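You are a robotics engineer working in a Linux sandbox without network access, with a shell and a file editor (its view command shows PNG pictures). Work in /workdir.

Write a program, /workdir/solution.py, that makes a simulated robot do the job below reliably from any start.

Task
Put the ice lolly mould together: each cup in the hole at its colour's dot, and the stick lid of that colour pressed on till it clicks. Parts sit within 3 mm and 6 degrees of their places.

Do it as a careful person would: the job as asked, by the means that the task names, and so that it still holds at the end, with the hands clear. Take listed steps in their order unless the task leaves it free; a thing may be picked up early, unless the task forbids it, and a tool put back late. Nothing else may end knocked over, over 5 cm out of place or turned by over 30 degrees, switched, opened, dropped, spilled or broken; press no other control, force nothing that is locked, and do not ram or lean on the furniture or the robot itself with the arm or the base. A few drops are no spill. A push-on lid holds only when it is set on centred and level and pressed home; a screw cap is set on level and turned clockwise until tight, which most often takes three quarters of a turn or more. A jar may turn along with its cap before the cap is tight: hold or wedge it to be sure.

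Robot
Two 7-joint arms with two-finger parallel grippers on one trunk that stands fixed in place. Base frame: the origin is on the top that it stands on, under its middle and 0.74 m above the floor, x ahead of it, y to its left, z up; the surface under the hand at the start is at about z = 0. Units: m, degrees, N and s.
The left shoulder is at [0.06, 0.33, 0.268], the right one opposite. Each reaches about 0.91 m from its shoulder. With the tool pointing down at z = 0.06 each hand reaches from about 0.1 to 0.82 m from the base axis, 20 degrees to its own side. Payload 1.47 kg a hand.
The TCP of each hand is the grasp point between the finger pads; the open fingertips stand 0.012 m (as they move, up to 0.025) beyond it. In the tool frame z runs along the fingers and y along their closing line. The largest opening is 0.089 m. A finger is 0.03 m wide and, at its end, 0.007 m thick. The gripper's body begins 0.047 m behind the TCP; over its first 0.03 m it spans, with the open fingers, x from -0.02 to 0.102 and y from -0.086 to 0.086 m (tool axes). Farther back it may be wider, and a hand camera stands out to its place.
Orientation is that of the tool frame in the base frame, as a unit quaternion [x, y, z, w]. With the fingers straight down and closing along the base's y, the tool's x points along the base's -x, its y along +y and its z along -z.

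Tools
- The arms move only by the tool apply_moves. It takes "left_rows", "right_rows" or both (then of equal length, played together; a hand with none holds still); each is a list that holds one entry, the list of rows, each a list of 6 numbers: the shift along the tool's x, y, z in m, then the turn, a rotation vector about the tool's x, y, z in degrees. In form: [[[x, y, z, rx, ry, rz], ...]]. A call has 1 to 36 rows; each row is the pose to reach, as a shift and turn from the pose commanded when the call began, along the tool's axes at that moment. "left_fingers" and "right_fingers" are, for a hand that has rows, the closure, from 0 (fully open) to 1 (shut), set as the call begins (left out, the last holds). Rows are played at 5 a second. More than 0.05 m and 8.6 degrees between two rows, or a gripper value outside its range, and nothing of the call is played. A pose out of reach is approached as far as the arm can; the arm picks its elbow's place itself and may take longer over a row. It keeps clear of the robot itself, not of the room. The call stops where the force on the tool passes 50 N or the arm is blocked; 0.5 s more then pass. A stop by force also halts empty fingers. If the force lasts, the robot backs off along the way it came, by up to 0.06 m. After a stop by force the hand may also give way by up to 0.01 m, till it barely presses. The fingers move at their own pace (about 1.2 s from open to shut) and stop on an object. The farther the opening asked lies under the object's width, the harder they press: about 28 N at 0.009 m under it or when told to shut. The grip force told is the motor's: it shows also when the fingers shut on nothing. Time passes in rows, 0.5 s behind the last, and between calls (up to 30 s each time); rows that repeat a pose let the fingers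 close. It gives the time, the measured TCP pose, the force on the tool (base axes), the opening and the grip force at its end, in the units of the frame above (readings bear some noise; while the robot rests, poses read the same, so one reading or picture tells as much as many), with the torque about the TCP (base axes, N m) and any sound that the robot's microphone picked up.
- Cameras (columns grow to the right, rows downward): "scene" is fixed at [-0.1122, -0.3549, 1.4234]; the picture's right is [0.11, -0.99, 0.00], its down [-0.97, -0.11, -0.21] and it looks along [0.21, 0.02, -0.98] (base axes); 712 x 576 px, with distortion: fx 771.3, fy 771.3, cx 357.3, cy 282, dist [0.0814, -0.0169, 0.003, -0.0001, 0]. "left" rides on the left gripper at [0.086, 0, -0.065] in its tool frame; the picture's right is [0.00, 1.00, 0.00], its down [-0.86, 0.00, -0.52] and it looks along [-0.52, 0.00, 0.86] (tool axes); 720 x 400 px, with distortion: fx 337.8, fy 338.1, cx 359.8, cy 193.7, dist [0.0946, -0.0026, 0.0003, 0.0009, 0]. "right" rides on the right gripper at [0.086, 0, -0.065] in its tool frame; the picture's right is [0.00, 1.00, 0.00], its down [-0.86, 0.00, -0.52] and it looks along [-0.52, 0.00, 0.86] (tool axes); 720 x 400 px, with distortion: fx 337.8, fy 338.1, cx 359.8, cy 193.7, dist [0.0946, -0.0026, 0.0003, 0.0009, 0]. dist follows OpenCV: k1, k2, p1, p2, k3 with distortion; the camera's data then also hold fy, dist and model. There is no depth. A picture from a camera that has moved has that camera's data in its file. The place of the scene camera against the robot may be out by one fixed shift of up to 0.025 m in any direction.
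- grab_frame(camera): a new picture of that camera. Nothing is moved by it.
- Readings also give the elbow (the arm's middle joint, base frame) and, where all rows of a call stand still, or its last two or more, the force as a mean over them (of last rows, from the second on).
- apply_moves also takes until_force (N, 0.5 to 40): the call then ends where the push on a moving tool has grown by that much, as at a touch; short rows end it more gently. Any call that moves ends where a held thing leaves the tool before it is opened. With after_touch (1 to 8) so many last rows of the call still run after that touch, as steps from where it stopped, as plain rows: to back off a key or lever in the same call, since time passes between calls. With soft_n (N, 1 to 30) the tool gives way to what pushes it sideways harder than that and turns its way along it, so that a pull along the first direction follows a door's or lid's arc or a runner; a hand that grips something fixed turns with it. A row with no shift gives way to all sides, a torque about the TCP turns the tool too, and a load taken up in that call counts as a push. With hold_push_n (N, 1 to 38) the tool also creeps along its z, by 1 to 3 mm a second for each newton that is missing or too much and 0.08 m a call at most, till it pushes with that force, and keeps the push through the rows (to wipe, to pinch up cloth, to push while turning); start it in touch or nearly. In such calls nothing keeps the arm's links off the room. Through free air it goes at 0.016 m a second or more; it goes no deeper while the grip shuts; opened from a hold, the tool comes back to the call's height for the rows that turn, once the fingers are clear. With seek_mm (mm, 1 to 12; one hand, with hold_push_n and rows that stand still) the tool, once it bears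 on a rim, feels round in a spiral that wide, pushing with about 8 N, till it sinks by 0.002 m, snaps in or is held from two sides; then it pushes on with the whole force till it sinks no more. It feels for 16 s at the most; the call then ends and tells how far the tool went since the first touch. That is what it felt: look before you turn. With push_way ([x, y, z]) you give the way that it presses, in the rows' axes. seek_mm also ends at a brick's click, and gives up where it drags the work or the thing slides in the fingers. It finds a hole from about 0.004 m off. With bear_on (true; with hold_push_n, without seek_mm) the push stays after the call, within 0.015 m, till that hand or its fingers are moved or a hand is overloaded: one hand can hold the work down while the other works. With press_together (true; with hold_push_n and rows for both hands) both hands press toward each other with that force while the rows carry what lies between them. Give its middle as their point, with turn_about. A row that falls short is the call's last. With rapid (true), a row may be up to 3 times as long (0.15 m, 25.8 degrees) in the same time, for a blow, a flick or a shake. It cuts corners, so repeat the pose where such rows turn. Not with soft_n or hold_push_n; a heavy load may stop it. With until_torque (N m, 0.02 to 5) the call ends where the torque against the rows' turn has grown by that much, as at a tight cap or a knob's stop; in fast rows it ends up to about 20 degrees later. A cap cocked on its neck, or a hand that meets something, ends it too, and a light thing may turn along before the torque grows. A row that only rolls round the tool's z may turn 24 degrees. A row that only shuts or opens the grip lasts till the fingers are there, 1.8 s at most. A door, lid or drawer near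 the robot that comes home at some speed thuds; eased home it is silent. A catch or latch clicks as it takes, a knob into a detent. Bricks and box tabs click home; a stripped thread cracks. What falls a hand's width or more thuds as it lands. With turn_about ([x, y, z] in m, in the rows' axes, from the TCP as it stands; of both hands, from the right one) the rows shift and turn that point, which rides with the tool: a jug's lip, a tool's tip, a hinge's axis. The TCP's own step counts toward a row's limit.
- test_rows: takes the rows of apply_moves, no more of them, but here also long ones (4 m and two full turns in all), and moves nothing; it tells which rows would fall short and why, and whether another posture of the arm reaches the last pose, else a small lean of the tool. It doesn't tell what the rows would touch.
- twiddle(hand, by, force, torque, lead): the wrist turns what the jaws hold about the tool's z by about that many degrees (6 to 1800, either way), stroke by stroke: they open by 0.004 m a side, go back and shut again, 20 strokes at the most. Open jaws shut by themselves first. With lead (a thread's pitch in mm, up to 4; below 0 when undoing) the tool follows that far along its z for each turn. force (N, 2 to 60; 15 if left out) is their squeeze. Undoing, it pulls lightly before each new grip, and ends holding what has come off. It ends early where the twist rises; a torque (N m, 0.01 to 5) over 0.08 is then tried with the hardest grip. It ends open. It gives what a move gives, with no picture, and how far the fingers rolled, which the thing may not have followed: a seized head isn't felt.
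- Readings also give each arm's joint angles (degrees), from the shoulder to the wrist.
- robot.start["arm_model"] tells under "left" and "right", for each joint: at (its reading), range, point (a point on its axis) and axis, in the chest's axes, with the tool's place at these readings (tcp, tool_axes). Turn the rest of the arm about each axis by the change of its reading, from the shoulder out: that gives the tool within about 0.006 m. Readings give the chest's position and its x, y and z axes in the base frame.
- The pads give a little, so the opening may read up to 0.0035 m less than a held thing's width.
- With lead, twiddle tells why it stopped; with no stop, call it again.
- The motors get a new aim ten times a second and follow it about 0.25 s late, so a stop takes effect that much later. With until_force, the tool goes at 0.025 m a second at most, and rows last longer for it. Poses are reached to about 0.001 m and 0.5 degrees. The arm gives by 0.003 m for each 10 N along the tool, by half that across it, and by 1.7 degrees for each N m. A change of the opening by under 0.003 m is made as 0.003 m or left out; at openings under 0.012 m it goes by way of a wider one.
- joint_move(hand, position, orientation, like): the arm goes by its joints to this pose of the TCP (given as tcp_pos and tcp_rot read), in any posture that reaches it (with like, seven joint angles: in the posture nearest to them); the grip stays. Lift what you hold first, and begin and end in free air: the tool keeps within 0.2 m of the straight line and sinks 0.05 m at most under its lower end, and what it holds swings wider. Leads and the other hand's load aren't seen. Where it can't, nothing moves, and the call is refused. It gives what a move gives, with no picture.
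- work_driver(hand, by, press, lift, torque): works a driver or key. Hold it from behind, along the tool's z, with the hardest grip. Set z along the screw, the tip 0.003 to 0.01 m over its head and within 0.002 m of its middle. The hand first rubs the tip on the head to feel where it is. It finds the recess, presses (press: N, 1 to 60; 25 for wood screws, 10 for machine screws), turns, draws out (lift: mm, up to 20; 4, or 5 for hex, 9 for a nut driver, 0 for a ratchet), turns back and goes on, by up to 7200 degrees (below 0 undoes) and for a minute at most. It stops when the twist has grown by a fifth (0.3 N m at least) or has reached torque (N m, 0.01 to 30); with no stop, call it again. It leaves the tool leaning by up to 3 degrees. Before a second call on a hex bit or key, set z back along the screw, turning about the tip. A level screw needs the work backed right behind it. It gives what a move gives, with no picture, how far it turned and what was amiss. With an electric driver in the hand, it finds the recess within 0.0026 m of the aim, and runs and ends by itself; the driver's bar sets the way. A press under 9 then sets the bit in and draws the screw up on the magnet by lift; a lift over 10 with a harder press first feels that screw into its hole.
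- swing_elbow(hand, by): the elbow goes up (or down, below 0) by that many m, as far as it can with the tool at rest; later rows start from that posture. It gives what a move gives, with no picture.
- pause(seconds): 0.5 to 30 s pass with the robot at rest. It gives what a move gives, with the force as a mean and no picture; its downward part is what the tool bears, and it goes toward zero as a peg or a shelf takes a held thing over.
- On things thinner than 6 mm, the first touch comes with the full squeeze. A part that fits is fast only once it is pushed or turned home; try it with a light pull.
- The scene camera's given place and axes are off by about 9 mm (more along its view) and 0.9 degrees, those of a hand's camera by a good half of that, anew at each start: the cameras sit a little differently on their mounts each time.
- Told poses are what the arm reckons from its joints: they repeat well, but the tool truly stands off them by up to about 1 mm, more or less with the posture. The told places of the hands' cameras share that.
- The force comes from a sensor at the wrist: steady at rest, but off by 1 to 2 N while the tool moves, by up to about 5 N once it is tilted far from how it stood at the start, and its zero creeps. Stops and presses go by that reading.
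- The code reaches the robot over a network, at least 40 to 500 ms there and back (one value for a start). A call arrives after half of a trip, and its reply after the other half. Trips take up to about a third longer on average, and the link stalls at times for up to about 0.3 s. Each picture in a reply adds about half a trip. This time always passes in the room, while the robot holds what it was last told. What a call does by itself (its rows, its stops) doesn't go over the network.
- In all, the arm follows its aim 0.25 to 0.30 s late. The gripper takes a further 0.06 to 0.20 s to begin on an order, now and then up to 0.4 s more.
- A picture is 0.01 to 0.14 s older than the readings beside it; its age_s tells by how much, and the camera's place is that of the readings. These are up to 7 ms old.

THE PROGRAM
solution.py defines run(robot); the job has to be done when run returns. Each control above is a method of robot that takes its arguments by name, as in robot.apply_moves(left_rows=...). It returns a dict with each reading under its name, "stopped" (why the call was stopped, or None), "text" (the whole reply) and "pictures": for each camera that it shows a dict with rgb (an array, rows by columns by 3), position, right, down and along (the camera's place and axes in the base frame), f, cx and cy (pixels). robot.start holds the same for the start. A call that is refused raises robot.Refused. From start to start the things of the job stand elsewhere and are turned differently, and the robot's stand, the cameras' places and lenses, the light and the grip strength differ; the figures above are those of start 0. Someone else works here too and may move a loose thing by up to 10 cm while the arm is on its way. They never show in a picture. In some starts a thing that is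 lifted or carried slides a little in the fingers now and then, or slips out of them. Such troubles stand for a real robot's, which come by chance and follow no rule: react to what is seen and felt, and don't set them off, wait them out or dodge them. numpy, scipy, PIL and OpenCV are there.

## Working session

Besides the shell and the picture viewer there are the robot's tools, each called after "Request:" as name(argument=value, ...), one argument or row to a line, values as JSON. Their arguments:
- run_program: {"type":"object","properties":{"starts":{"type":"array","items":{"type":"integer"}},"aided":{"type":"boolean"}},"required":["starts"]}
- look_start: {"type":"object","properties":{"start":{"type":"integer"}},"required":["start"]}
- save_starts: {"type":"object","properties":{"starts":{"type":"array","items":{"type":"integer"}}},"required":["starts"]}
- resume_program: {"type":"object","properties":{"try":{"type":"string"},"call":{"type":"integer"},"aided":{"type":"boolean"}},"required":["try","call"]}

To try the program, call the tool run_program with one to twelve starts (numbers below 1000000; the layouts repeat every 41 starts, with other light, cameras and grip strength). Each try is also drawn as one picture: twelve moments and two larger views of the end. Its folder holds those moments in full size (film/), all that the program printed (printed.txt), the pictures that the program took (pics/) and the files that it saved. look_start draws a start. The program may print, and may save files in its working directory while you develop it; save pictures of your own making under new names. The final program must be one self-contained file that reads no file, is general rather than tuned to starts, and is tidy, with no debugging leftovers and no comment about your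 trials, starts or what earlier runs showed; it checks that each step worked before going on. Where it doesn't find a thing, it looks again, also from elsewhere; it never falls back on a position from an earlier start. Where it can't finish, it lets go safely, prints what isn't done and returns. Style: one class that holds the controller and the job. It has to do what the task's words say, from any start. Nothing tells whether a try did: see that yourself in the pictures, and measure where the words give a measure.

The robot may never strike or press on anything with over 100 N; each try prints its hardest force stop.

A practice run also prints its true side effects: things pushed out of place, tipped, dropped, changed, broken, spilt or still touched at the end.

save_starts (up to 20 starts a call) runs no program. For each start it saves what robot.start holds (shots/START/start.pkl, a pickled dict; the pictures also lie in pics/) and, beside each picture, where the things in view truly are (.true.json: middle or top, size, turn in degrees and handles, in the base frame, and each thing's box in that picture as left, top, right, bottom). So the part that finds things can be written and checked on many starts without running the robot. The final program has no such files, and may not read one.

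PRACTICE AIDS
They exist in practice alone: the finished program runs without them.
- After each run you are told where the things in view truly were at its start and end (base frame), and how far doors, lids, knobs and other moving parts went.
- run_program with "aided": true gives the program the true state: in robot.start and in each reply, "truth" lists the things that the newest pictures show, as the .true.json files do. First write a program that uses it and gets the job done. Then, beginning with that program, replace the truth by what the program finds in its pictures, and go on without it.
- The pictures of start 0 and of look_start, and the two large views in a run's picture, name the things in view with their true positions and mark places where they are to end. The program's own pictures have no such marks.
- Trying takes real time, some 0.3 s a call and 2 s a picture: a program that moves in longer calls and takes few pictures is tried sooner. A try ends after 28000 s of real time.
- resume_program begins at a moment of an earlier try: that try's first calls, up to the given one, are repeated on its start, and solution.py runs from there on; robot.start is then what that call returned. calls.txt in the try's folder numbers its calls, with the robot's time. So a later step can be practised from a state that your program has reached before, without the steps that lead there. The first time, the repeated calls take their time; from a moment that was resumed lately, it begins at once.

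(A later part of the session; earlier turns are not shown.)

View /workdir/pics/m.png

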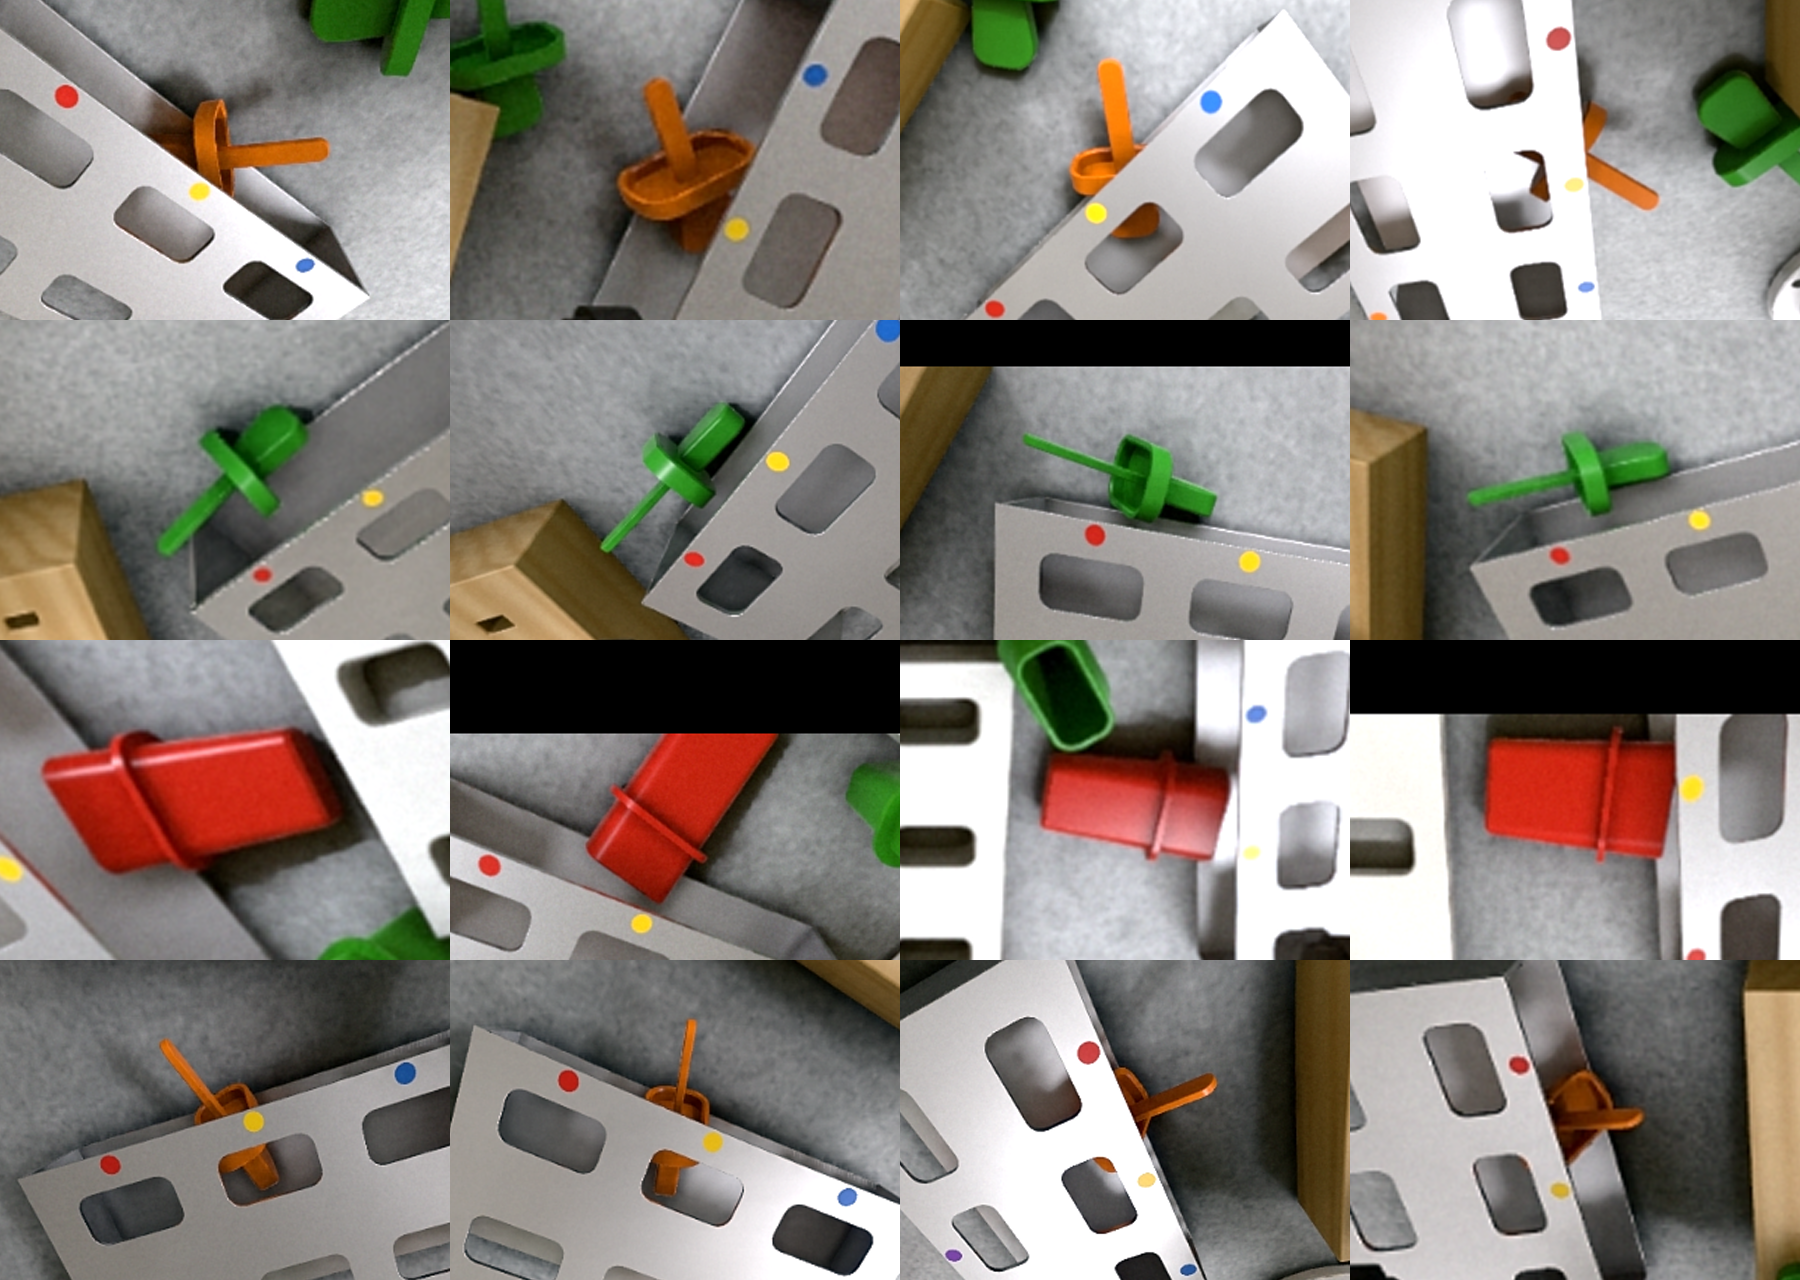

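```bash
cd /workdir; wc -l src/*.py; cat src/a_geometry.py src/b_models.py
```

```text
  113 src/a_geometry.py
  318 src/b_models.py
  255 src/c_vision.py
  271 src/d_control.py
  120 src/e_sight.py
  179 src/f_plan.py
 1256 total
"""Puts the ice lolly mould together with two arms.

The hand cameras are calibrated on the stand's dots, and every cup and lid is found by fitting its
outline to the pictures. A part that lies on its side is passed from hand to hand to bring it upright.
All moves are checked beforehand against a model of the arms and of what stands on the table.
"""
from itertools import combinations, islice, permutations, product
from types import SimpleNamespace as Record

import cv2
import numpy as np
from scipy.optimize import least_squares, linear_sum_assignment
from scipy.sparse.csgraph import dijkstra
from scipy.spatial.transform import Rotation

HANDS = ("left", "right")
OTHER = {"left": "right", "right": "left"}
COLOURS = ("red", "yellow", "blue", "green", "purple", "orange")
WOOD = len(COLOURS)
UP = np.array([0.0, 0.0, 1.0])


# ---------------------------------------------------------------- poses

def pose(position=(0, 0, 0), rotation=None):
    frame = np.eye(4)
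    frame[:3, 3] = position
    if rotation is not None:
        frame[:3, :3] = rotation
    return frame


def shift(x=0.0, y=0.0, z=0.0):
    return pose((x, y, z))


def turn(axis, degrees):
    i = "xyz".index(axis)
    j, k = (i + 1) % 3, (i + 2) % 3
    frame = np.eye(4)
    frame[j, j] = frame[k, k] = np.cos(np.radians(degrees))
    frame[k, j] = np.sin(np.radians(degrees))
    frame[j, k] = -frame[k, j]
    return frame


def level(x, y, z, yaw):
    return shift(x, y, z) @ turn("z", yaw)


def nudge(step):
    """The pose of a shift and a rotation vector in radians."""
    return pose(step[:3], cv2.Rodrigues(np.array(step[3:6], float))[0])


def inverse(frame):
    return pose(-frame[:3, :3].T @ frame[:3, 3], frame[:3, :3].T)


def carry(frame, points):
    return np.asarray(points) @ frame[:3, :3].T + frame[:3, 3]


def rotation_vector(rotation):
    return cv2.Rodrigues(np.ascontiguousarray(rotation))[0].ravel()


def heading(frame):
    return np.degrees(np.arctan2(frame[1, 0], frame[0, 0]))


def lean(frame):
    """Degrees between a frame's z and the vertical."""
    return np.degrees(np.arccos(np.clip(frame[2, 2], -1, 1)))


def apart(a, b):
    """Metres and degrees between two poses."""
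    return (np.linalg.norm(a[:3, 3] - b[:3, 3]),
            np.degrees(np.linalg.norm(rotation_vector(a[:3, :3].T @ b[:3, :3]))))


def twin(frame, like):
    """Cups and lids look the same after half a turn: the one of the two poses that is nearer to like."""
    return frame if np.trace(frame[:3, :2].T @ like[:3, :2]) >= 0 else frame @ turn("z", 180)


def between(a, b, share):
    step = inverse(a) @ b
    return a @ nudge(share * np.r_[step[:3, 3], rotation_vector(step[:3, :3])])


def rounded(half_a, half_b, radius):
    """The outline of a rectangle with round corners."""
    points = []
    for k, (sa, sb) in enumerate(((1, 1), (-1, 1), (-1, -1), (1, -1))):
        angles = np.radians(90 * k + np.linspace(0, 90, 5))
        points.append(np.c_[sa * (half_a - radius) + radius * np.cos(angles),
                            sb * (half_b - radius) + radius * np.sin(angles)])
    return np.vstack(points)


def loft(*rings):
    """The corners of a convex solid through level rings (z, half x, half y, corner radius)."""
    return np.vstack([np.c_[rounded(*ring[1:]), np.full(20, ring[0])] for ring in rings])


def blade(low, high, half_x, half_y, radius):
    """The corners of a flat upright tab with round corners."""
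    x, z = rounded(half_x, (high - low) / 2, radius).T
    return np.vstack([np.c_[x, np.full(20, y), z + (high + low) / 2] for y in (-half_y, half_y)])


# ---------------------------------------------------------------- solids

def boxes(frame, sizes):
    """Boxes from rows (middle, half sizes, radius of the upright edges), as rows (middle, axes, sizes)."""
    sizes = np.array(sizes, float).reshape(-1, 7)
    return np.c_[carry(frame, sizes[:, :3]), np.tile(frame[:3, :3].ravel(), (len(sizes), 1)), sizes[:, 3:]]


def within_boxes(points, solids):
    """Points in the frame of each box."""
    axes = solids[:, 3:12].reshape(-1, 3, 3)
    local = (points.reshape(-1, 3) @ axes.transpose(1, 0, 2).reshape(3, -1)).reshape(-1, len(solids), 3)
    return local - np.einsum("bi,bij->bj", solids[:, :3], axes)


def box_distances(points, solids):
    over = np.abs(within_boxes(points, solids)) - solids[:, 12:15]
    x, y, z = over[..., 0] + solids[:, 15], over[..., 1] + solids[:, 15], over[..., 2]
    flat = np.hypot(np.maximum(x, 0), np.maximum(y, 0)) + np.minimum(np.maximum(x, y), 0) - solids[:, 15]
    return np.hypot(np.maximum(flat, 0), np.maximum(z, 0)) + np.minimum(np.maximum(flat, z), 0)


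def clearance(centres, radii, solids, enough=0.05):
    """For each set of balls (sets, balls, 3), its least distance from the boxes, up to enough."""
    least = np.full(len(centres), enough)
    low, high = centres.min(0), centres.max(0)
    span = np.linalg.norm(high - low, axis=1) / 2 + radii + enough
    radii = np.broadcast_to(radii, span.shape)
    near = box_distances((low + high) / 2, solids) < span[:, None]
    for k in np.flatnonzero(near.any(0)):
        balls = near[:, k]
        gaps = box_distances(centres[:, balls], solids[k:k + 1]).reshape(len(centres), -1) - radii[balls]
        least = np.minimum(least, gaps.min(1))
    return least


def ball_clearance(centres, radii, others, other_radii):
    """For each set of balls, its least distance from other balls (one set, or one for each)."""
    squares = ((centres ** 2).sum(-1)[..., None] + (others ** 2).sum(-1)[..., None, :]
               - 2 * centres @ np.swapaxes(others, -1, -2))
    return (np.sqrt(np.maximum(squares, 0)) - radii[:, None] - other_radii).min((1, 2))


def carry_all(frames, points):
    return points @ np.swapaxes(frames[:, :3, :3], 1, 2) + frames[:, None, :3, 3]


def blocked(eye, points, solids):
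    """Which points lie behind or inside a box, as seen from the eye."""
    flat = points.reshape(-1, 3)
    middle = flat.mean(0)
    line = eye + np.linspace(0, 1, 16)[:, None] * (middle - eye)
    span = np.linalg.norm(flat - middle, axis=1).max() + np.linalg.norm(middle - eye) / 30
    solids = solids[box_distances(line, solids).min(0) < span]
    if not len(solids):
        return np.zeros(points.shape[:-1], bool)
    start = within_boxes(eye, solids)
    way = within_boxes(flat, solids) - start + 1e-12
    half = solids[:, 12:15] - solids[:, 15:] * (0.1, 0.1, 0)
    a, b = (-half - start) / way, (half - start) / way
    enter, leave = np.minimum(a, b).max(2), np.maximum(a, b).min(2)
    return ((enter < leave) & (enter > 0) & (enter < 0.998)).any(1).reshape(points.shape[:-1])


# ---------------------------------------------------------------- the robot

WIDEST = 0.089
LENS = np.array([0.086, 0, -0.065])
LENS_TILT = 31.3
HANDOVER_GAP = 0.075
# Balls round an arm's links (link, x, y, z, radius), from its shoulder with all joints at zero; y is inward.
LINK_BALLS = np.array([
    (0, 0, 0, -0.24, 0.056), (0, 0, 0, -0.19, 0.05), (0, 0, 0, -0.15, 0.05), (0, 0, 0, -0.11, 0.05),
    (1, 0, 0, -0.06, 0.052), (1, 0, -0.005, 0, 0.058), (1, 0, 0.04, 0, 0.055),
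    (2, 0, 0.08, 0, 0.058), (2, 0, 0.08, 0.06, 0.052), (2, 0, 0.06, 0.115, 0.055), (2, 0, 0.01, 0.13, 0.055),
    (2, 0, 0, 0.18, 0.05), (3, 0.02, 0, 0.235, 0.052), (3, 0.0525, 0.005, 0.293, 0.055),
    (3, 0.0525, -0.035, 0.293, 0.05), (4, 0.0525, -0.078, 0.293, 0.052), (4, 0.015, -0.078, 0.335, 0.047),
    (4, -0.025, -0.078, 0.375, 0.05), (4, -0.025, -0.04, 0.375, 0.048), (4, -0.025, 0, 0.38, 0.052),
    (4, -0.025, 0, 0.44, 0.047), (5, -0.025, 0, 0.49, 0.045), (5, -0.025, -0.03, 0.535, 0.04),
    (5, -0.025, -0.06, 0.58, 0.036), (5, -0.025, -0.058, 0.6355, 0.046), (6, -0.025, -0.02, 0.6355, 0.046),
    (6, -0.025, 0.02, 0.6355, 0.05), (6, -0.065, 0, 0.63, 0.048), (6, -0.101, 0, 0.625, 0.052),
    (6, -0.101, 0, 0.68, 0.045)])
MAST = np.vstack([
    boxes(pose(), [(0, 0, 0.023, 0.047, 0.047, 0.023, 0.047), (0, 0, 0.065, 0.037, 0.037, 0.02, 0.03),
                   (-0.02, 0, 0.094, 0.08, 0.026, 0.014, 0.005), (0.06, 0.33, 0.006, 0.064, 0.064, 0.006, 0.064),
                   (0.06, -0.33, 0.006, 0.064, 0.064, 0.006, 0.064)]),
    boxes(shift(-0.005, 0, 0.1) @ turn("y", -14), [(0, 0, 0.42, 0.024, 0.02, 0.42, 0.015)])])


def fingertip(width):
    """How far the fingertips stand beyond the TCP at this opening."""
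    return np.sqrt(0.055 ** 2 - (width / 2 - 0.008) ** 2) - 0.0295


def knuckle(width):
    """The y and z of the outermost corner of a finger's linkage."""
    return 0.044 + 0.39 * width, -0.042 - 0.3 * width


def hand_balls(width):
    """Balls (x, y, z, radius) round the gripper at this opening, in the tool frame."""
    pad, tip, (corner_y, corner_z) = width / 2, fingertip(width), knuckle(width)
    side = [(x, pad + 0.0035, tip - z, 0.0035)
            for x in np.linspace(-0.0118, 0.0118, 5) for z in np.linspace(0.0033, 0.038, 6)]
    side += [(0, pad + 0.007, tip - z, 0.0065) for z in (0.017, 0.027, 0.037)]
    side += [(x, pad + 0.01, tip - 0.047, 0.008) for x in (-0.007, 0.007)]
    side += [(0, *point, 0.009) for point in np.linspace((pad + 0.02, tip - 0.052), (corner_y, corner_z), 3)]
    side += [(0, (corner_y + 0.04) / 2, corner_z - 0.008, 0.01), (0, 0.04, -0.17, 0.02)]
    side += [(x, y, -0.058, 0.012) for x in (-0.011, 0.016) for y in (0.008, 0.025, 0.041)]
    side += [(0.002, 0.024, -0.085, 0.033), (0, 0.015, -0.12, 0.039)]
    side = np.array(side)
    middle = [(0, 0, -0.155, 0.044), (-0.04, 0, -0.095, 0.023), (-0.04, 0, -0.11, 0.023),
              (0.091, 0, -0.081, 0.02), (0.068, 0, -0.1, 0.011), (0.05, 0, -0.113, 0.011)]
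    return np.vstack([side, side * (1, -1, 1, 1), middle])


def padded_hand(width):
    """The gripper's balls with a margin that grows with the distance from the fingertips."""
    balls = hand_balls(width)
    balls[:, 3] += 0.05 * np.maximum(-balls[:, 2] - 0.02, 0)
    return balls


def hand_boxes(tool, width):
    """What of a gripper can hide things from a camera."""
    pad, tip = width / 2, fingertip(width)
    side = np.array([(0, pad + 0.004, tip - 0.021, 0.016, 0.0045, 0.022, 0),
                     (0, pad + 0.01, tip - 0.027, 0.009, 0.005, 0.017, 0),
                     (0, pad + 0.012, tip - 0.052, 0.016, 0.012, 0.012, 0),
                     (0, pad + 0.035, tip - 0.064, 0.009, 0.017, 0.014, 0)])
    body = (0, 0, -0.11, 0.034, 0.053, 0.063, 0)
    return boxes(tool, np.vstack([side, side * (1, -1, 1, 1, 1, 1, 1), body]))


def build_arm(model, chest):
    """An arm's axes, tool and balls with all joints at zero, in the base frame."""
    undo, axes, points = chest, [], []
    for axis, point, angle in zip(np.array(model["axis"]), np.array(model["point"]), model["at"]):
        axis = axis / np.linalg.norm(axis)
        axes.append(undo[:3, :3] @ axis)
        points.append(carry(undo, point))
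        undo = undo @ pose(point) @ nudge(np.r_[0, 0, 0, -np.radians(angle) * axis]) @ pose(-point)
    tool = undo @ pose(model["tcp"], Rotation.from_matrix(np.array(model["tool_axes"]).T).as_matrix())
    side = np.sign(points[0][1])
    limits = np.array(model["range"], float) + (4, -4)
    limits[3] = 12, 174
    return Record(axes=np.array(axes), points=np.array(points), tool=tool, side=side, low=limits[:, 0],
                  high=limits[:, 1], links=LINK_BALLS[:, 0].astype(int), radii=LINK_BALLS[:, 4],
                  balls=points[0] + LINK_BALLS[:, 1:4] * (1, -side, 1),
                  crosses=np.array([np.cross(np.eye(3), axis) for axis in axes]))


def link_frames(arm, joints):
    """For postures (n, 7), the displacement of the base and of each link: (n, 8, 4, 4)."""
    angles = np.radians(joints)[..., None, None]
    turns = np.eye(3) + np.sin(angles) * arm.crosses + (1 - np.cos(angles)) * (arm.crosses @ arm.crosses)
    steps = np.tile(np.eye(4), (len(joints), 8, 1, 1))
    steps[:, 1:, :3, :3] = turns
    steps[:, 1:, :3, 3] = arm.points - (turns @ arm.points[..., None])[..., 0]
    for k in range(2, 8):
        steps[:, k] = steps[:, k - 1] @ steps[:, k]
    return steps


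def tool_at(arm, joints):
    return link_frames(arm, np.array([joints]))[0, 7] @ arm.tool


def arm_balls(arm, joints):
    """For postures (n, 7), the centres of the links' balls and the tool poses."""
    frames = link_frames(arm, joints)
    owners = frames[:, arm.links]
    return (owners[..., :3, :3] @ arm.balls[..., None])[..., 0] + owners[..., :3, 3], frames[:, 7] @ arm.tool


def wrist_lead(arm, joints):
    """How far ahead of the shoulder's upright axis the wrist lies; behind it, the arm won't keep to a posture."""
    frames = link_frames(arm, joints)
    wrists = frames[:, 5, :3, :3] @ arm.points[5] + frames[:, 5, :3, 3] - arm.points[0]
    ahead = (wrists * frames[:, 1, :3, 0]).sum(1)
    return np.where(ahead > 0, np.hypot(wrists[:, 0], wrists[:, 1]), ahead)


def solve_arm(arm, tools, seeds):
    """Postures near the seeds that reach these tool poses, and which of them do."""
    joints = np.array(seeds, float)
    errors = np.ones(len(joints))
    active = np.arange(len(joints))
    for _ in range(30):
        frames = link_frames(arm, joints[active])
        tool = frames[:, 7] @ arm.tool
        error = np.c_[tools[active, :3, 3] - tool[:, :3, 3], 0.25 * (tools[active, :3, 2] - tool[:, :3, 2])]
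        errors[active] = np.linalg.norm(error, axis=1)
        axes = (frames[:, :6, :3, :3] @ arm.axes[:6, :, None])[..., 0]
        points = (frames[:, :6, :3, :3] @ arm.points[:6, :, None])[..., 0] + frames[:, :6, :3, 3]
        slope = np.concatenate([np.cross(axes, tool[:, None, :3, 3] - points),
                                0.25 * np.cross(axes, tool[:, None, :3, 2])], axis=2)
        step = np.linalg.solve(slope @ np.swapaxes(slope, 1, 2) + 2e-4 * np.eye(6), slope @ error[..., None])[..., 0]
        step *= np.minimum(1, 0.4 / (np.abs(step).max(1, keepdims=True) + 1e-9))
        joints[active, :6] = np.clip(joints[active, :6] + np.degrees(step), arm.low[:6], arm.high[:6])
        active = active[errors[active] > 2e-4]
        if not len(active):
            break
    tool = link_frames(arm, joints)[:, 7] @ arm.tool
    roll = np.arctan2((tools[:, :3, 0] * tool[:, :3, 1]).sum(1), (tools[:, :3, 0] * tool[:, :3, 0]).sum(1))
    joints[:, 6] = (joints[:, 6] + np.degrees(roll) * np.sign(arm.axes[6] @ arm.tool[:3, 2]) + 180) % 360 - 180
    return joints, (errors < 1e-3) & (joints[:, 6] > arm.low[6]) & (joints[:, 6] < arm.high[6])


def seed_postures(arm, tools):
    """Elbow-up postures to start from, with the elbow swung to several sides: (n, kinds, 7)."""
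    wrists = tools[:, :3, 3] - 0.24 * tools[:, :3, 2] - arm.points[0]
    bearing = -arm.side * np.degrees(np.arctan2(wrists[:, 1], wrists[:, 0]))
    extent = np.clip(np.hypot(wrists[:, 0], wrists[:, 1]), 0.15, 0.7)
    shoulder, elbow = np.interp(extent, (0.15, 0.7), (-55, 45)), np.interp(extent, (0.15, 0.7), (168, 60))
    kinds = [np.c_[bearing + swing, shoulder, np.full(len(tools), -swing), elbow,
                   np.tile((0, 75, 0), (len(tools), 1))] for swing in (0, 35, -35, 70, -70)]
    return np.stack(kinds, axis=1)


# ---------------------------------------------------------------- the things

PLATE = 0.066
HOLES = np.array([(x, y, PLATE) for y in (0.032, -0.032) for x in (-0.07, 0, 0.07)])
DOTS = HOLES * (1, 1.75, 1)
DOT_AREA = np.pi * 0.0045 ** 2
CUP_SEAT = -0.055       # a seated cup's foot, from the middle of its hole
LID_SEAT = 0.078        # the lower edge of a lid that is pressed home, from its cup's foot
STAND = [(0, 0, 0.065, 0.113, 0.0615, 0.001, 0), (-0.112, 0, 0.033, 0.001, 0.0615, 0.033, 0),
         (0.112, 0, 0.033, 0.001, 0.0615, 0.033, 0)]
LEAFLET_FACE = turn("y", 25) @ shift(z=0.146)
# The other things on the table. Each is found by a face: its pose, half sizes and dark slots, its colour label and
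# the mix of colour channels in which it stands out. Then come the ranges of x and heading, and the thing's boxes.
FIXTURES = {
    "leaflet": Record(face=LEAFLET_FACE @ turn("y", -90), half=(0.146, 0.21), slots=[], label=-1, mix=(0.5, 0.5, 0),
                      x=(0.42, 0.62), yaw=(-18, 18),
                      solids=[(LEAFLET_FACE, (0.02, 0, 0, 0.021, 0.212, 0.148, 0)),
                              (pose(), (0.13, 0, 0.08, 0.065, 0.212, 0.08, 0))]),
    "block": Record(face=shift(z=0.056), half=(0.1, 0.08), slots=[], label=WOOD, mix=(1.5, 0, -0.8),
                    x=(0.1, 0.56), yaw=(-90, 84), solids=[(pose(), (0, 0, 0.028, 0.1, 0.08, 0.028, 0))]),
    "drainer": Record(face=shift(z=0.024), half=(0.1, 0.08), slots=list(product((-0.07, 0, 0.07), (-0.043, 0.043))),
                      label=-1, mix=(0.4, 0.4, 0.2), x=(0.1, 0.56), yaw=(-90, 84),
                      solids=[(pose(), (0, 0, 0.012, 0.1, 0.08, 0.012, 0))]),
    "carton": Record(face=shift(z=0.055) @ turn("y", -90), half=(0.055, 0.1075), slots=[],
                     label=COLOURS.index("orange"), mix=(0.5, 0, -0.35), x=(0.54, 0.7), yaw=(-24, 24),
                     solids=[(pose(), (0.028, 0, 0.06, 0.035, 0.115, 0.06, 0))])}


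def build_grasps(shape, sites):
    """All the ways to take a part by these sites: the tool's pose in the part's frame, and how good each is."""
    grasps = []
    solids = boxes(pose(), shape.sizes)
    for (name, height, closing, width, reaches, cost), angle, flip in product(sites, range(-180, 180, 15), (0, 180)):
        for rank, reach in enumerate(reaches):
            tool = (shift(z=height) @ turn("z", 90 if closing == "x" else 0) @ turn("y", 180 + angle)
                    @ turn("z", flip) @ shift(z=reach - fingertip(width)))
            balls = hand_balls(width + 0.006)
            if clearance(carry(tool, balls[:, :3])[None], balls[:, 3], solids)[0] > 0.0012:
                final = name in ("neck", "handle") and abs(angle) <= 30
                grasps.append(Record(site=name, tool=tool, width=width, final=final, handovers=None,
                                     cost=cost + 0.15 * rank + (0.02 * abs(angle) if final else 0)))
    return grasps


def handover_costs(shape, grasp):
    """The cost of passing a part between this grasp and each of all its grasps; infinite where the hands collide."""
    if grasp.handovers is None:
        own = padded_hand(grasp.width + 0.012)
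        centres = carry(grasp.tool, own[:, :3])
        grasp.handovers = np.full(len(shape.grasps), np.inf)
        for width in {other.width for other in shape.grasps}:
            numbers = np.array([k for k, other in enumerate(shape.grasps) if other.width == width])
            tools = np.array([shape.grasps[k].tool for k in numbers])
            angles = np.degrees(np.arccos(np.clip(tools[:, :3, 2] @ grasp.tool[:3, 2], -1, 1)))
            fair = (angles > 55) & (angles < 155)
            balls = padded_hand(width + 0.012)
            gaps = ball_clearance(carry_all(tools[fair], balls[:, :3]), balls[:, 3], centres, own[:, 3])
            grasp.handovers[numbers[fair]] = np.where(
                gaps > 0.003, 1.5 + 100 * np.maximum(0.01 - gaps, 0) + 0.008 * np.abs(angles[fair] - 105), np.inf)
    return grasp.handovers


def build_shape(solids, sizes, tilts, sites):
    shape = Record(solids=solids, sizes=sizes, corners=np.vstack(solids))
    filling = np.vstack([row[:3] + np.array(list(product(*[
        np.linspace(-half, half, int(half / 0.0045) + 2) * 0.85 for half in row[3:6]]))) for row in np.array(sizes)])
    filling = filling[box_distances(filling, boxes(pose(), sizes)).min(1) < -1e-4]
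    shape.filling = filling[np.random.default_rng(0).permutation(len(filling))[:150]]
    shape.skin = np.vstack([shape.corners[::2], shape.filling[:60]])
    shape.middle = shape.filling.mean(0)
    shape.rests = [shift(z=-carry(tilt, shape.corners)[:, 2].min()) @ tilt for tilt in tilts]
    shape.grasps = build_grasps(shape, sites)
    return shape


def build_shapes():
    """A cup's frame lies in its foot and a lid's in its lower edge; x runs along them and z up."""
    cup = build_shape(
        [loft((0, 0.0195, 0.0088, 0.005), (0.055, 0.0224, 0.0115, 0.008)),
         loft((0.055, 0.0275, 0.0168, 0.013), (0.0575, 0.0275, 0.0168, 0.013)),
         loft((0.0575, 0.0226, 0.0122, 0.0085), (0.085, 0.0236, 0.013, 0.009))],
        [(0, 0, 0.0275, 0.0215, 0.0107, 0.0275, 0.006), (0, 0, 0.0562, 0.0275, 0.017, 0.0013, 0.013),
         (0, 0, 0.0712, 0.0235, 0.013, 0.0138, 0.009)],
        [pose(), turn("x", 82), turn("y", 82), turn("x", 180)],
        [("neck", 0.072, "y", 0.026, (0.011, 0.007, 0.002), 0), ("neck", 0.072, "x", 0.047, (0.011, 0.007), 0.8),
         ("body", 0.028, "x", 0.043, (0.01, 0.005), 0), ("body", 0.028, "y", 0.022, (0.015, 0.008), 0.2)])
    lid = build_shape(
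        [loft((0, 0.0273, 0.0166, 0.0125), (0.0095, 0.0273, 0.0166, 0.0125)),
         blade(0, 0.0442, 0.0133, 0.0053, 0.006), blade(-0.048, 0.009, 0.005, 0.0016, 0.0047)],
        [(0, 0, 0.0048, 0.0273, 0.0167, 0.0048, 0.0125), (0, 0, 0.0268, 0.0135, 0.006, 0.0173, 0),
         (0, 0, -0.024, 0.005, 0.0016, 0.024, 0)],
        [pose(), turn("x", 108), turn("y", 114), turn("x", 72)],
        [("handle", 0.028, "y", 0.012, (0.0155, 0.011, 0.006), 0), ("skirt", 0.005, "x", 0.0545, (0.013, 0.008), 0),
         ("skirt", 0.005, "y", 0.0335, (0.015, 0.004), 0.2), ("stick", -0.028, "x", 0.01, (0.012, 0.006), 0.3),
         ("stick", -0.028, "y", 0.0032, (0.014, 0.008), 0.3), ("edges", 0.028, "x", 0.027, (0.012, 0.005), 1.0)])
    return {"cup": cup, "lid": lid}
```

```bash
cd /workdir; cat src/c_vision.py
```

```text
# ---------------------------------------------------------------- pictures

def balance(rgb):
    """The picture without its colour cast, which is taken from the grey things in it."""
    image = rgb.astype(np.float32)
    sample = image[::4, ::4].reshape(-1, 3)
    gain = np.ones(3, np.float32)
    for limit in (0.35, 0.2, 0.12):
        tones = sample * gain
        grey = (tones.max(1) > 50) & (sample.max(1) < 240) & (np.ptp(tones, axis=1) < limit * tones.max(1))
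        if grey.sum() > 100:
            gain = 1 / np.median(sample[grey] / sample[grey].mean(1, keepdims=True), axis=0)
    return image * gain


def classify(image):
    """For each pixel the index of its colour, WOOD, or -1."""
    hue, purity, value = cv2.split(cv2.cvtColor(cv2.GaussianBlur(image, (0, 0), 0.7), cv2.COLOR_RGB2HSV))
    hue = (hue + 30) % 360 - 30
    chroma = purity * value
    vivid = chroma > np.where(hue < 70, 0.36 * value + 14, 0.3 * value + 7)
    labels = np.full(hue.shape, -1, np.int8)
    labels[(hue > 29) & (hue < 44) & (chroma > 0.2 * value + 14)] = WOOD
    rules = {"red": (hue > -20) & (hue < 12),
             "orange": (hue >= 12) & (hue < 31.5) & (purity > 0.36 + 0.04 * np.clip(hue - 24, 0, 8)),
             "yellow": (hue < 62) & ((hue > 42.5) & (purity > 0.5) | (hue > 33) & (purity > 0.94)),
             "green": (hue > 85) & (hue < 150),
             "blue": (hue > 198) & (hue < 242),
             "purple": (hue > 255) & (hue < 315)}
    for name, rule in rules.items():
        labels[rule & vivid] = COLOURS.index(name)
    # The shaded inside of an orange or yellow cup looks redder than its outside.
    for name, shade in (("orange", "red"), ("yellow", "orange")):
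        own = (labels == COLOURS.index(name)).astype(np.uint8)
        outlines = cv2.findContours(own, cv2.RETR_EXTERNAL, cv2.CHAIN_APPROX_SIMPLE)[0]
        filled = cv2.drawContours(own, outlines, -1, 1, -1) > 0
        labels[filled & np.isin(labels, (COLOURS.index(shade), WOOD)) & (purity > 0.85)] = COLOURS.index(name)
    return labels


def project(view, points):
    """The pixels of points in the base frame; far outside the picture for those behind the camera."""
    local = (np.asarray(points) - view.camera[:3, 3]) @ view.camera[:3, :3]
    depth = np.maximum(local[..., 2], 1e-4)
    x, y = local[..., 0] / depth, local[..., 1] / depth
    k1, k2, p1, p2, k3 = view.dist
    r2 = np.minimum(x * x + y * y, 2.5)
    gain = 1 + r2 * (k1 + r2 * (k2 + r2 * k3))
    pixels = np.stack([x * gain + 2 * p1 * x * y + p2 * (r2 + 2 * x * x),
                       y * gain + 2 * p2 * x * y + p1 * (r2 + 2 * y * y)], axis=-1)
    pixels = np.clip(pixels * view.focal + view.middle, -3000, 3000)
    return np.where(local[..., 2:] > 0.005, pixels, -3000.0)


def rays(view, pixels):
    """Unit directions in the base frame through these pixels."""
    matrix = np.array([[view.focal[0], 0, view.middle[0]], [0, view.focal[1], view.middle[1]], [0, 0, 1]])
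    flat = cv2.undistortPoints(np.array(pixels, float).reshape(-1, 1, 2), matrix, view.dist).reshape(-1, 2)
    ways = np.c_[flat, np.ones(len(flat))] @ view.camera[:3, :3].T
    return ways / np.linalg.norm(ways, axis=1, keepdims=True)


def on_plane(view, pixels, height):
    ways = rays(view, pixels)
    return view.camera[:3, 3] + ways * ((height - view.camera[2, 3]) / np.minimum(ways[:, 2:], -1e-3))


def lookup(image, pixels, outside):
    columns, rows = np.rint(pixels[..., 0]).astype(int), np.rint(pixels[..., 1]).astype(int)
    within = (columns >= 0) & (columns < image.shape[1]) & (rows >= 0) & (rows < image.shape[0])
    values = image[np.where(within, rows, 0), np.where(within, columns, 0)]
    values[~within] = outside
    return values


def interpolate(image, pixels):
    pixels = pixels.astype(np.float32)
    return cv2.remap(image, pixels[..., 0], pixels[..., 1], cv2.INTER_LINEAR, borderMode=cv2.BORDER_REPLICATE)


def outline(view, solids, frame, spacing):
    """Points along the outline of a group of convex solids: in its own frame, as pixels, and their normals."""
    hulls = []
    for corners in solids:
        pixels = project(view, carry(frame, corners))
        order = cv2.convexHull(pixels.astype(np.float32), returnPoints=False).ravel()
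        sides = pixels[np.roll(order, -1)] - pixels[order]
        lengths = np.linalg.norm(sides, axis=1) + 1e-9
        hulls.append((corners[order], pixels[order], sides, lengths, sides[:, ::-1] * (1, -1) / lengths[:, None]))
    found = []
    for k, (corners, pixels, sides, lengths, normals) in enumerate(hulls):
        ends = np.cumsum(lengths)
        marks = np.arange(spacing / 2, ends[-1], max(spacing, ends[-1] / 150))
        side = np.searchsorted(ends, marks)
        share = (1 - (ends[side] - marks) / lengths[side])[:, None]
        at = pixels[side] + share * sides[side]
        free = np.ones(len(at), bool)
        for j, (_, others, _, _, facing) in enumerate(hulls):
            if j != k:
                free &= ((at + 2 * normals[side]) @ facing.T - (others * facing).sum(1)).max(1) > 1.0
        points = corners[side] + share * (np.roll(corners, -1, axis=0)[side] - corners[side])
        found.append(np.c_[points, normals[side]][free])
    found = np.vstack(found)
    return found[:, :3], project(view, carry(frame, found[:, :3])), found[:, 3:]


def edge_offsets(view, colour, pixels, normals, reach):
    """How far along each normal a colour ends, to a fraction of a pixel, and how far to trust that."""
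    steps = np.arange(-reach - 3, reach + 3.1, 0.5)
    track = pixels[:, None] + steps[:, None] * normals[:, None]
    labels = lookup(view.labels, track, -2)
    own = labels == colour
    ends = own[:, 5:-7] & own[:, 6:-6] & ~own[:, 7:-5] & ~own[:, 8:-4] & ~own[:, 10:-2]
    distance = np.where(ends, np.abs(steps[6:-6]), np.inf)
    index = distance.argmin(1) + 6
    rows = np.arange(len(pixels))
    window = interpolate(view.image, track)[rows[:, None], index[:, None] + np.arange(-5, 6)].astype(float)
    window -= 0.7 * window.mean(2, keepdims=True)
    contrast = window[:, 0] - window[:, -1]
    share = ((window - window[:, -1:]) * contrast[:, None]).sum(2) / ((contrast ** 2).sum(1, keepdims=True) + 1e-6)
    offsets = steps[index] - 2.75 + 0.5 * np.clip(share, 0, 1).sum(1)
    beyond = labels[rows, index + 4]
    trust = np.isfinite(distance.min(1)) * np.where((beyond >= 0) & (beyond < WOOD), 0.4, 1.0) * (beyond != -2)
    return offsets, trust * (np.linalg.norm(contrast, axis=1) > 10)


def patches(view, colour, least):
    """The connected patches of a colour, each as its pixels."""
    count, numbers, stats, _ = cv2.connectedComponentsWithStats((view.labels == colour).astype(np.uint8))
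    for k in range(1, count):
        left, top, columns, rows, area = stats[k]
        if area >= least:
            yield np.argwhere(numbers[top:top + rows, left:left + columns] == k)[:, ::-1] + (left, top)


def pixel_area(view, pixel, height):
    """The area that one pixel covers on a level plane."""
    corner, across, down = on_plane(view, pixel + np.array([(0, 0), (1, 0), (0, 1)]), height)
    return abs(np.cross(across - corner, down - corner)[2])


def find_dots(view):
    """The colours and pixels of all small round patches that could be the stand's dots."""
    found = []
    for colour in range(len(COLOURS)):
        for pixels in patches(view, colour, 8):
            (left, top), (right, bottom) = pixels.min(0) - 3, pixels.max(0) + 4
            if min(left, top) < 0 or bottom > view.labels.shape[0] or right > view.labels.shape[1]:
                continue
            area = pixel_area(view, pixels.mean(0), PLATE) / DOT_AREA
            if not 0.25 < area * len(pixels) < 1.8:
                continue
            window = view.image[top:bottom, left:right]
            tint = window - window.mean(2, keepdims=True)
            rim = np.median(np.vstack([tint[0], tint[-1], tint[:, 0], tint[:, -1]]), axis=0)
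            own = np.zeros(tint.shape[:2], np.uint8)
            own[pixels[:, 1] - top, pixels[:, 0] - left] = 1
            strength = (tint - rim) @ (tint[own > 0].mean(0) - rim)
            share = np.clip(strength / np.percentile(strength[own > 0], 70) - 0.15, 0, 0.7) / 0.7
            share *= cv2.dilate(own, np.ones((5, 5), np.uint8))
            moments = cv2.moments(share.astype(np.float32))
            if moments["m00"] > 0:
                middle = np.array([moments["m10"], moments["m01"]]) / moments["m00"] + (left, top)
                spread = np.linalg.eigvalsh(np.cov(on_plane(view, pixels, PLATE)[:, :2].T))
                found.append(Record(colour=colour, pixel=middle, size=area * moments["m00"],
                                    whole=0.72 < area * moments["m00"] < 1.35 and spread[0] > 0.55 * spread[1]))
    return [dot for dot in found if 0.4 < dot.size < 1.7]


def align(model, points):
    """The level pose that lays the model's points on these."""
    a, b = (model - model.mean(0))[:, :2] @ (1, 1j), (points - points.mean(0))[:, :2] @ (1, 1j)
    frame = turn("z", np.degrees(np.angle(np.vdot(a, b))))
    return shift(*(points.mean(0) - carry(frame, model.mean(0)))[:2]) @ frame


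def match_stand(view, holes=None):
    """The stand's pose from the pattern of its dots, and the dot at each hole; holes gives each colour's hole."""
    dots = view.dots
    if len(dots) < 2:
        return None, {}
    points = on_plane(view, [dot.pixel for dot in dots], PLATE)
    allowed = np.array([[holes is None or holes[dot.colour] == hole for dot in dots] for hole in range(len(DOTS))])
    best = np.inf, None, {}
    for (i, j), (a, b) in product(combinations(range(len(dots)), 2), permutations(range(len(DOTS)), 2)):
        if allowed[a, i] and allowed[b, j] and dots[i].colour != dots[j].colour and abs(
                np.linalg.norm(points[i] - points[j]) / np.linalg.norm(DOTS[a] - DOTS[b]) - 1) < 0.07:
            frame = align(DOTS[[a, b]], points[[i, j]])
            gaps = np.where(allowed, np.linalg.norm(carry(frame, DOTS)[:, None] - points, axis=2), np.inf)
            pairs = {hole: k for hole, k in enumerate(gaps.argmin(1)) if gaps[hole, k] < 0.008}
            misfit = np.minimum(gaps.min(1), 0.016).sum()
            if len({dots[k].colour for k in pairs.values()}) == len(pairs) > 1 and misfit < best[0]:
                frame = align(DOTS[list(pairs)], points[list(pairs.values())])
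                best = misfit, frame, {hole: dots[k] for hole, k in pairs.items()}
    return best[1:]


def face_scores(views, images, fixture, places, gap):
    """How well a fixture's face stands out at each of these places (x, y, heading), in each view."""
    steps = np.linspace(-0.85, 0.85, 6)
    rim = np.array([point for step, side in product(steps, (-1, 1)) for point in ((step, side, 0), (side, step, 0))])
    pairs = [(point * (*fixture.half, 0) - gap * np.trunc(point), point * (*fixture.half, 0) + gap * np.trunc(point))
             for point in rim] + [((x + side, y, 0), (x, y, 0)) for x, y in fixture.slots for side in (-0.022, 0.022)]
    points = carry(fixture.face, pairs)
    spin = np.exp(1j * np.radians(places[:, 2]))[:, None, None]
    flat = (points[..., :2] @ (1, 1j)) * spin + (places[:, :2] @ (1, 1j))[:, None, None]
    points = np.stack([flat.real, flat.imag, np.broadcast_to(points[..., 2], flat.shape)], axis=-1)
    scores = []
    for view, image in zip(views, images):
        pixels = project(view, points)
        values = lookup(image, pixels, np.nan)
        fitting = lookup(view.labels, pixels[:, :, 0], -2) == fixture.label
        scores.append(np.nan_to_num(np.clip((values[..., 0] - values[..., 1]) / 0.2, -1, fitting)).mean(1))
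    return np.array(scores)


def find_fixture(views, fixture):
    """A fixture's pose, or None if no view shows it."""
    def prepared(blur):
        for view in views:
            image = cv2.GaussianBlur(np.log(view.image + 8) @ np.float32(fixture.mix), (0, 0), blur)
            foreign = (view.labels >= 0) & (view.labels != fixture.label)
            dark = cv2.erode((view.image.max(2) < 0.3 * np.median(view.image)).astype(np.uint8), np.ones((5, 5)))
            yield np.where(foreign | (cv2.dilate(dark, np.ones((11, 11))) > 0), np.nan, image)

    grid = np.array(list(product(np.arange(*fixture.x, 0.014), np.arange(-0.7, 0.7, 0.014))))
    turns = [np.c_[grid, np.full(len(grid), yaw)] for yaw in range(fixture.yaw[0], fixture.yaw[1] + 1, 6)]
    images = list(prepared(1.5))
    places = np.vstack(turns)
    scores = np.concatenate([face_scores(views, images, fixture, chunk, 0.011).sum(0) for chunk in turns])
    images = list(prepared(0.8))
    offsets = np.array(list(product(range(-3, 4), repeat=3)))
    found = []
    for _ in range(5):
        place = places[scores.argmax()]
        scores[np.linalg.norm((places - place) * (1, 1, 0.002), axis=1) < 0.035] = -np.inf
        for gap in (0.009, 0.005, 0.003):
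            close = place + offsets * (0.4 * gap, 0.4 * gap, 150 * gap)
            fine = face_scores(views, images, fixture, close, gap)
            weights = np.exp(20 * (fine.sum(0) - fine.sum(0).max()))
            place = weights @ close / weights.sum()
        found.append((fine.sum(0).max(), fine.max(), level(*place[:2], 0, place[2])))
    _, best, frame = max(found, key=lambda entry: entry[0])
    find_fixture.info = np.round(sorted([f[:2] for f in found])[::-1][:2], 2).tolist()
    return frame if best > 0.25 else None


def find_table_edge(view):
    """The y of the table's left edge, where its bluish grey ends, or None."""
    x, y = np.meshgrid(np.arange(0.1, 0.68, 0.004), np.arange(0.3, 1.0, 0.004), indexing="ij")
    tones = np.log(cv2.GaussianBlur(view.image, (0, 0), 1.5) + 8)
    blueness = lookup(tones[..., 2] - tones[..., 0], project(view, np.stack([x, y, 0 * x], axis=-1)), np.nan)
    steps = np.clip(np.nan_to_num(blueness[:, :-6] - blueness[:, 6:]), -0.2, 0.2)
    profile = np.percentile(cv2.blur(steps, (5, 9)), 40, axis=0)
    return y[0, profile.argmax() + 3] if profile.max() > 0.04 else None
```

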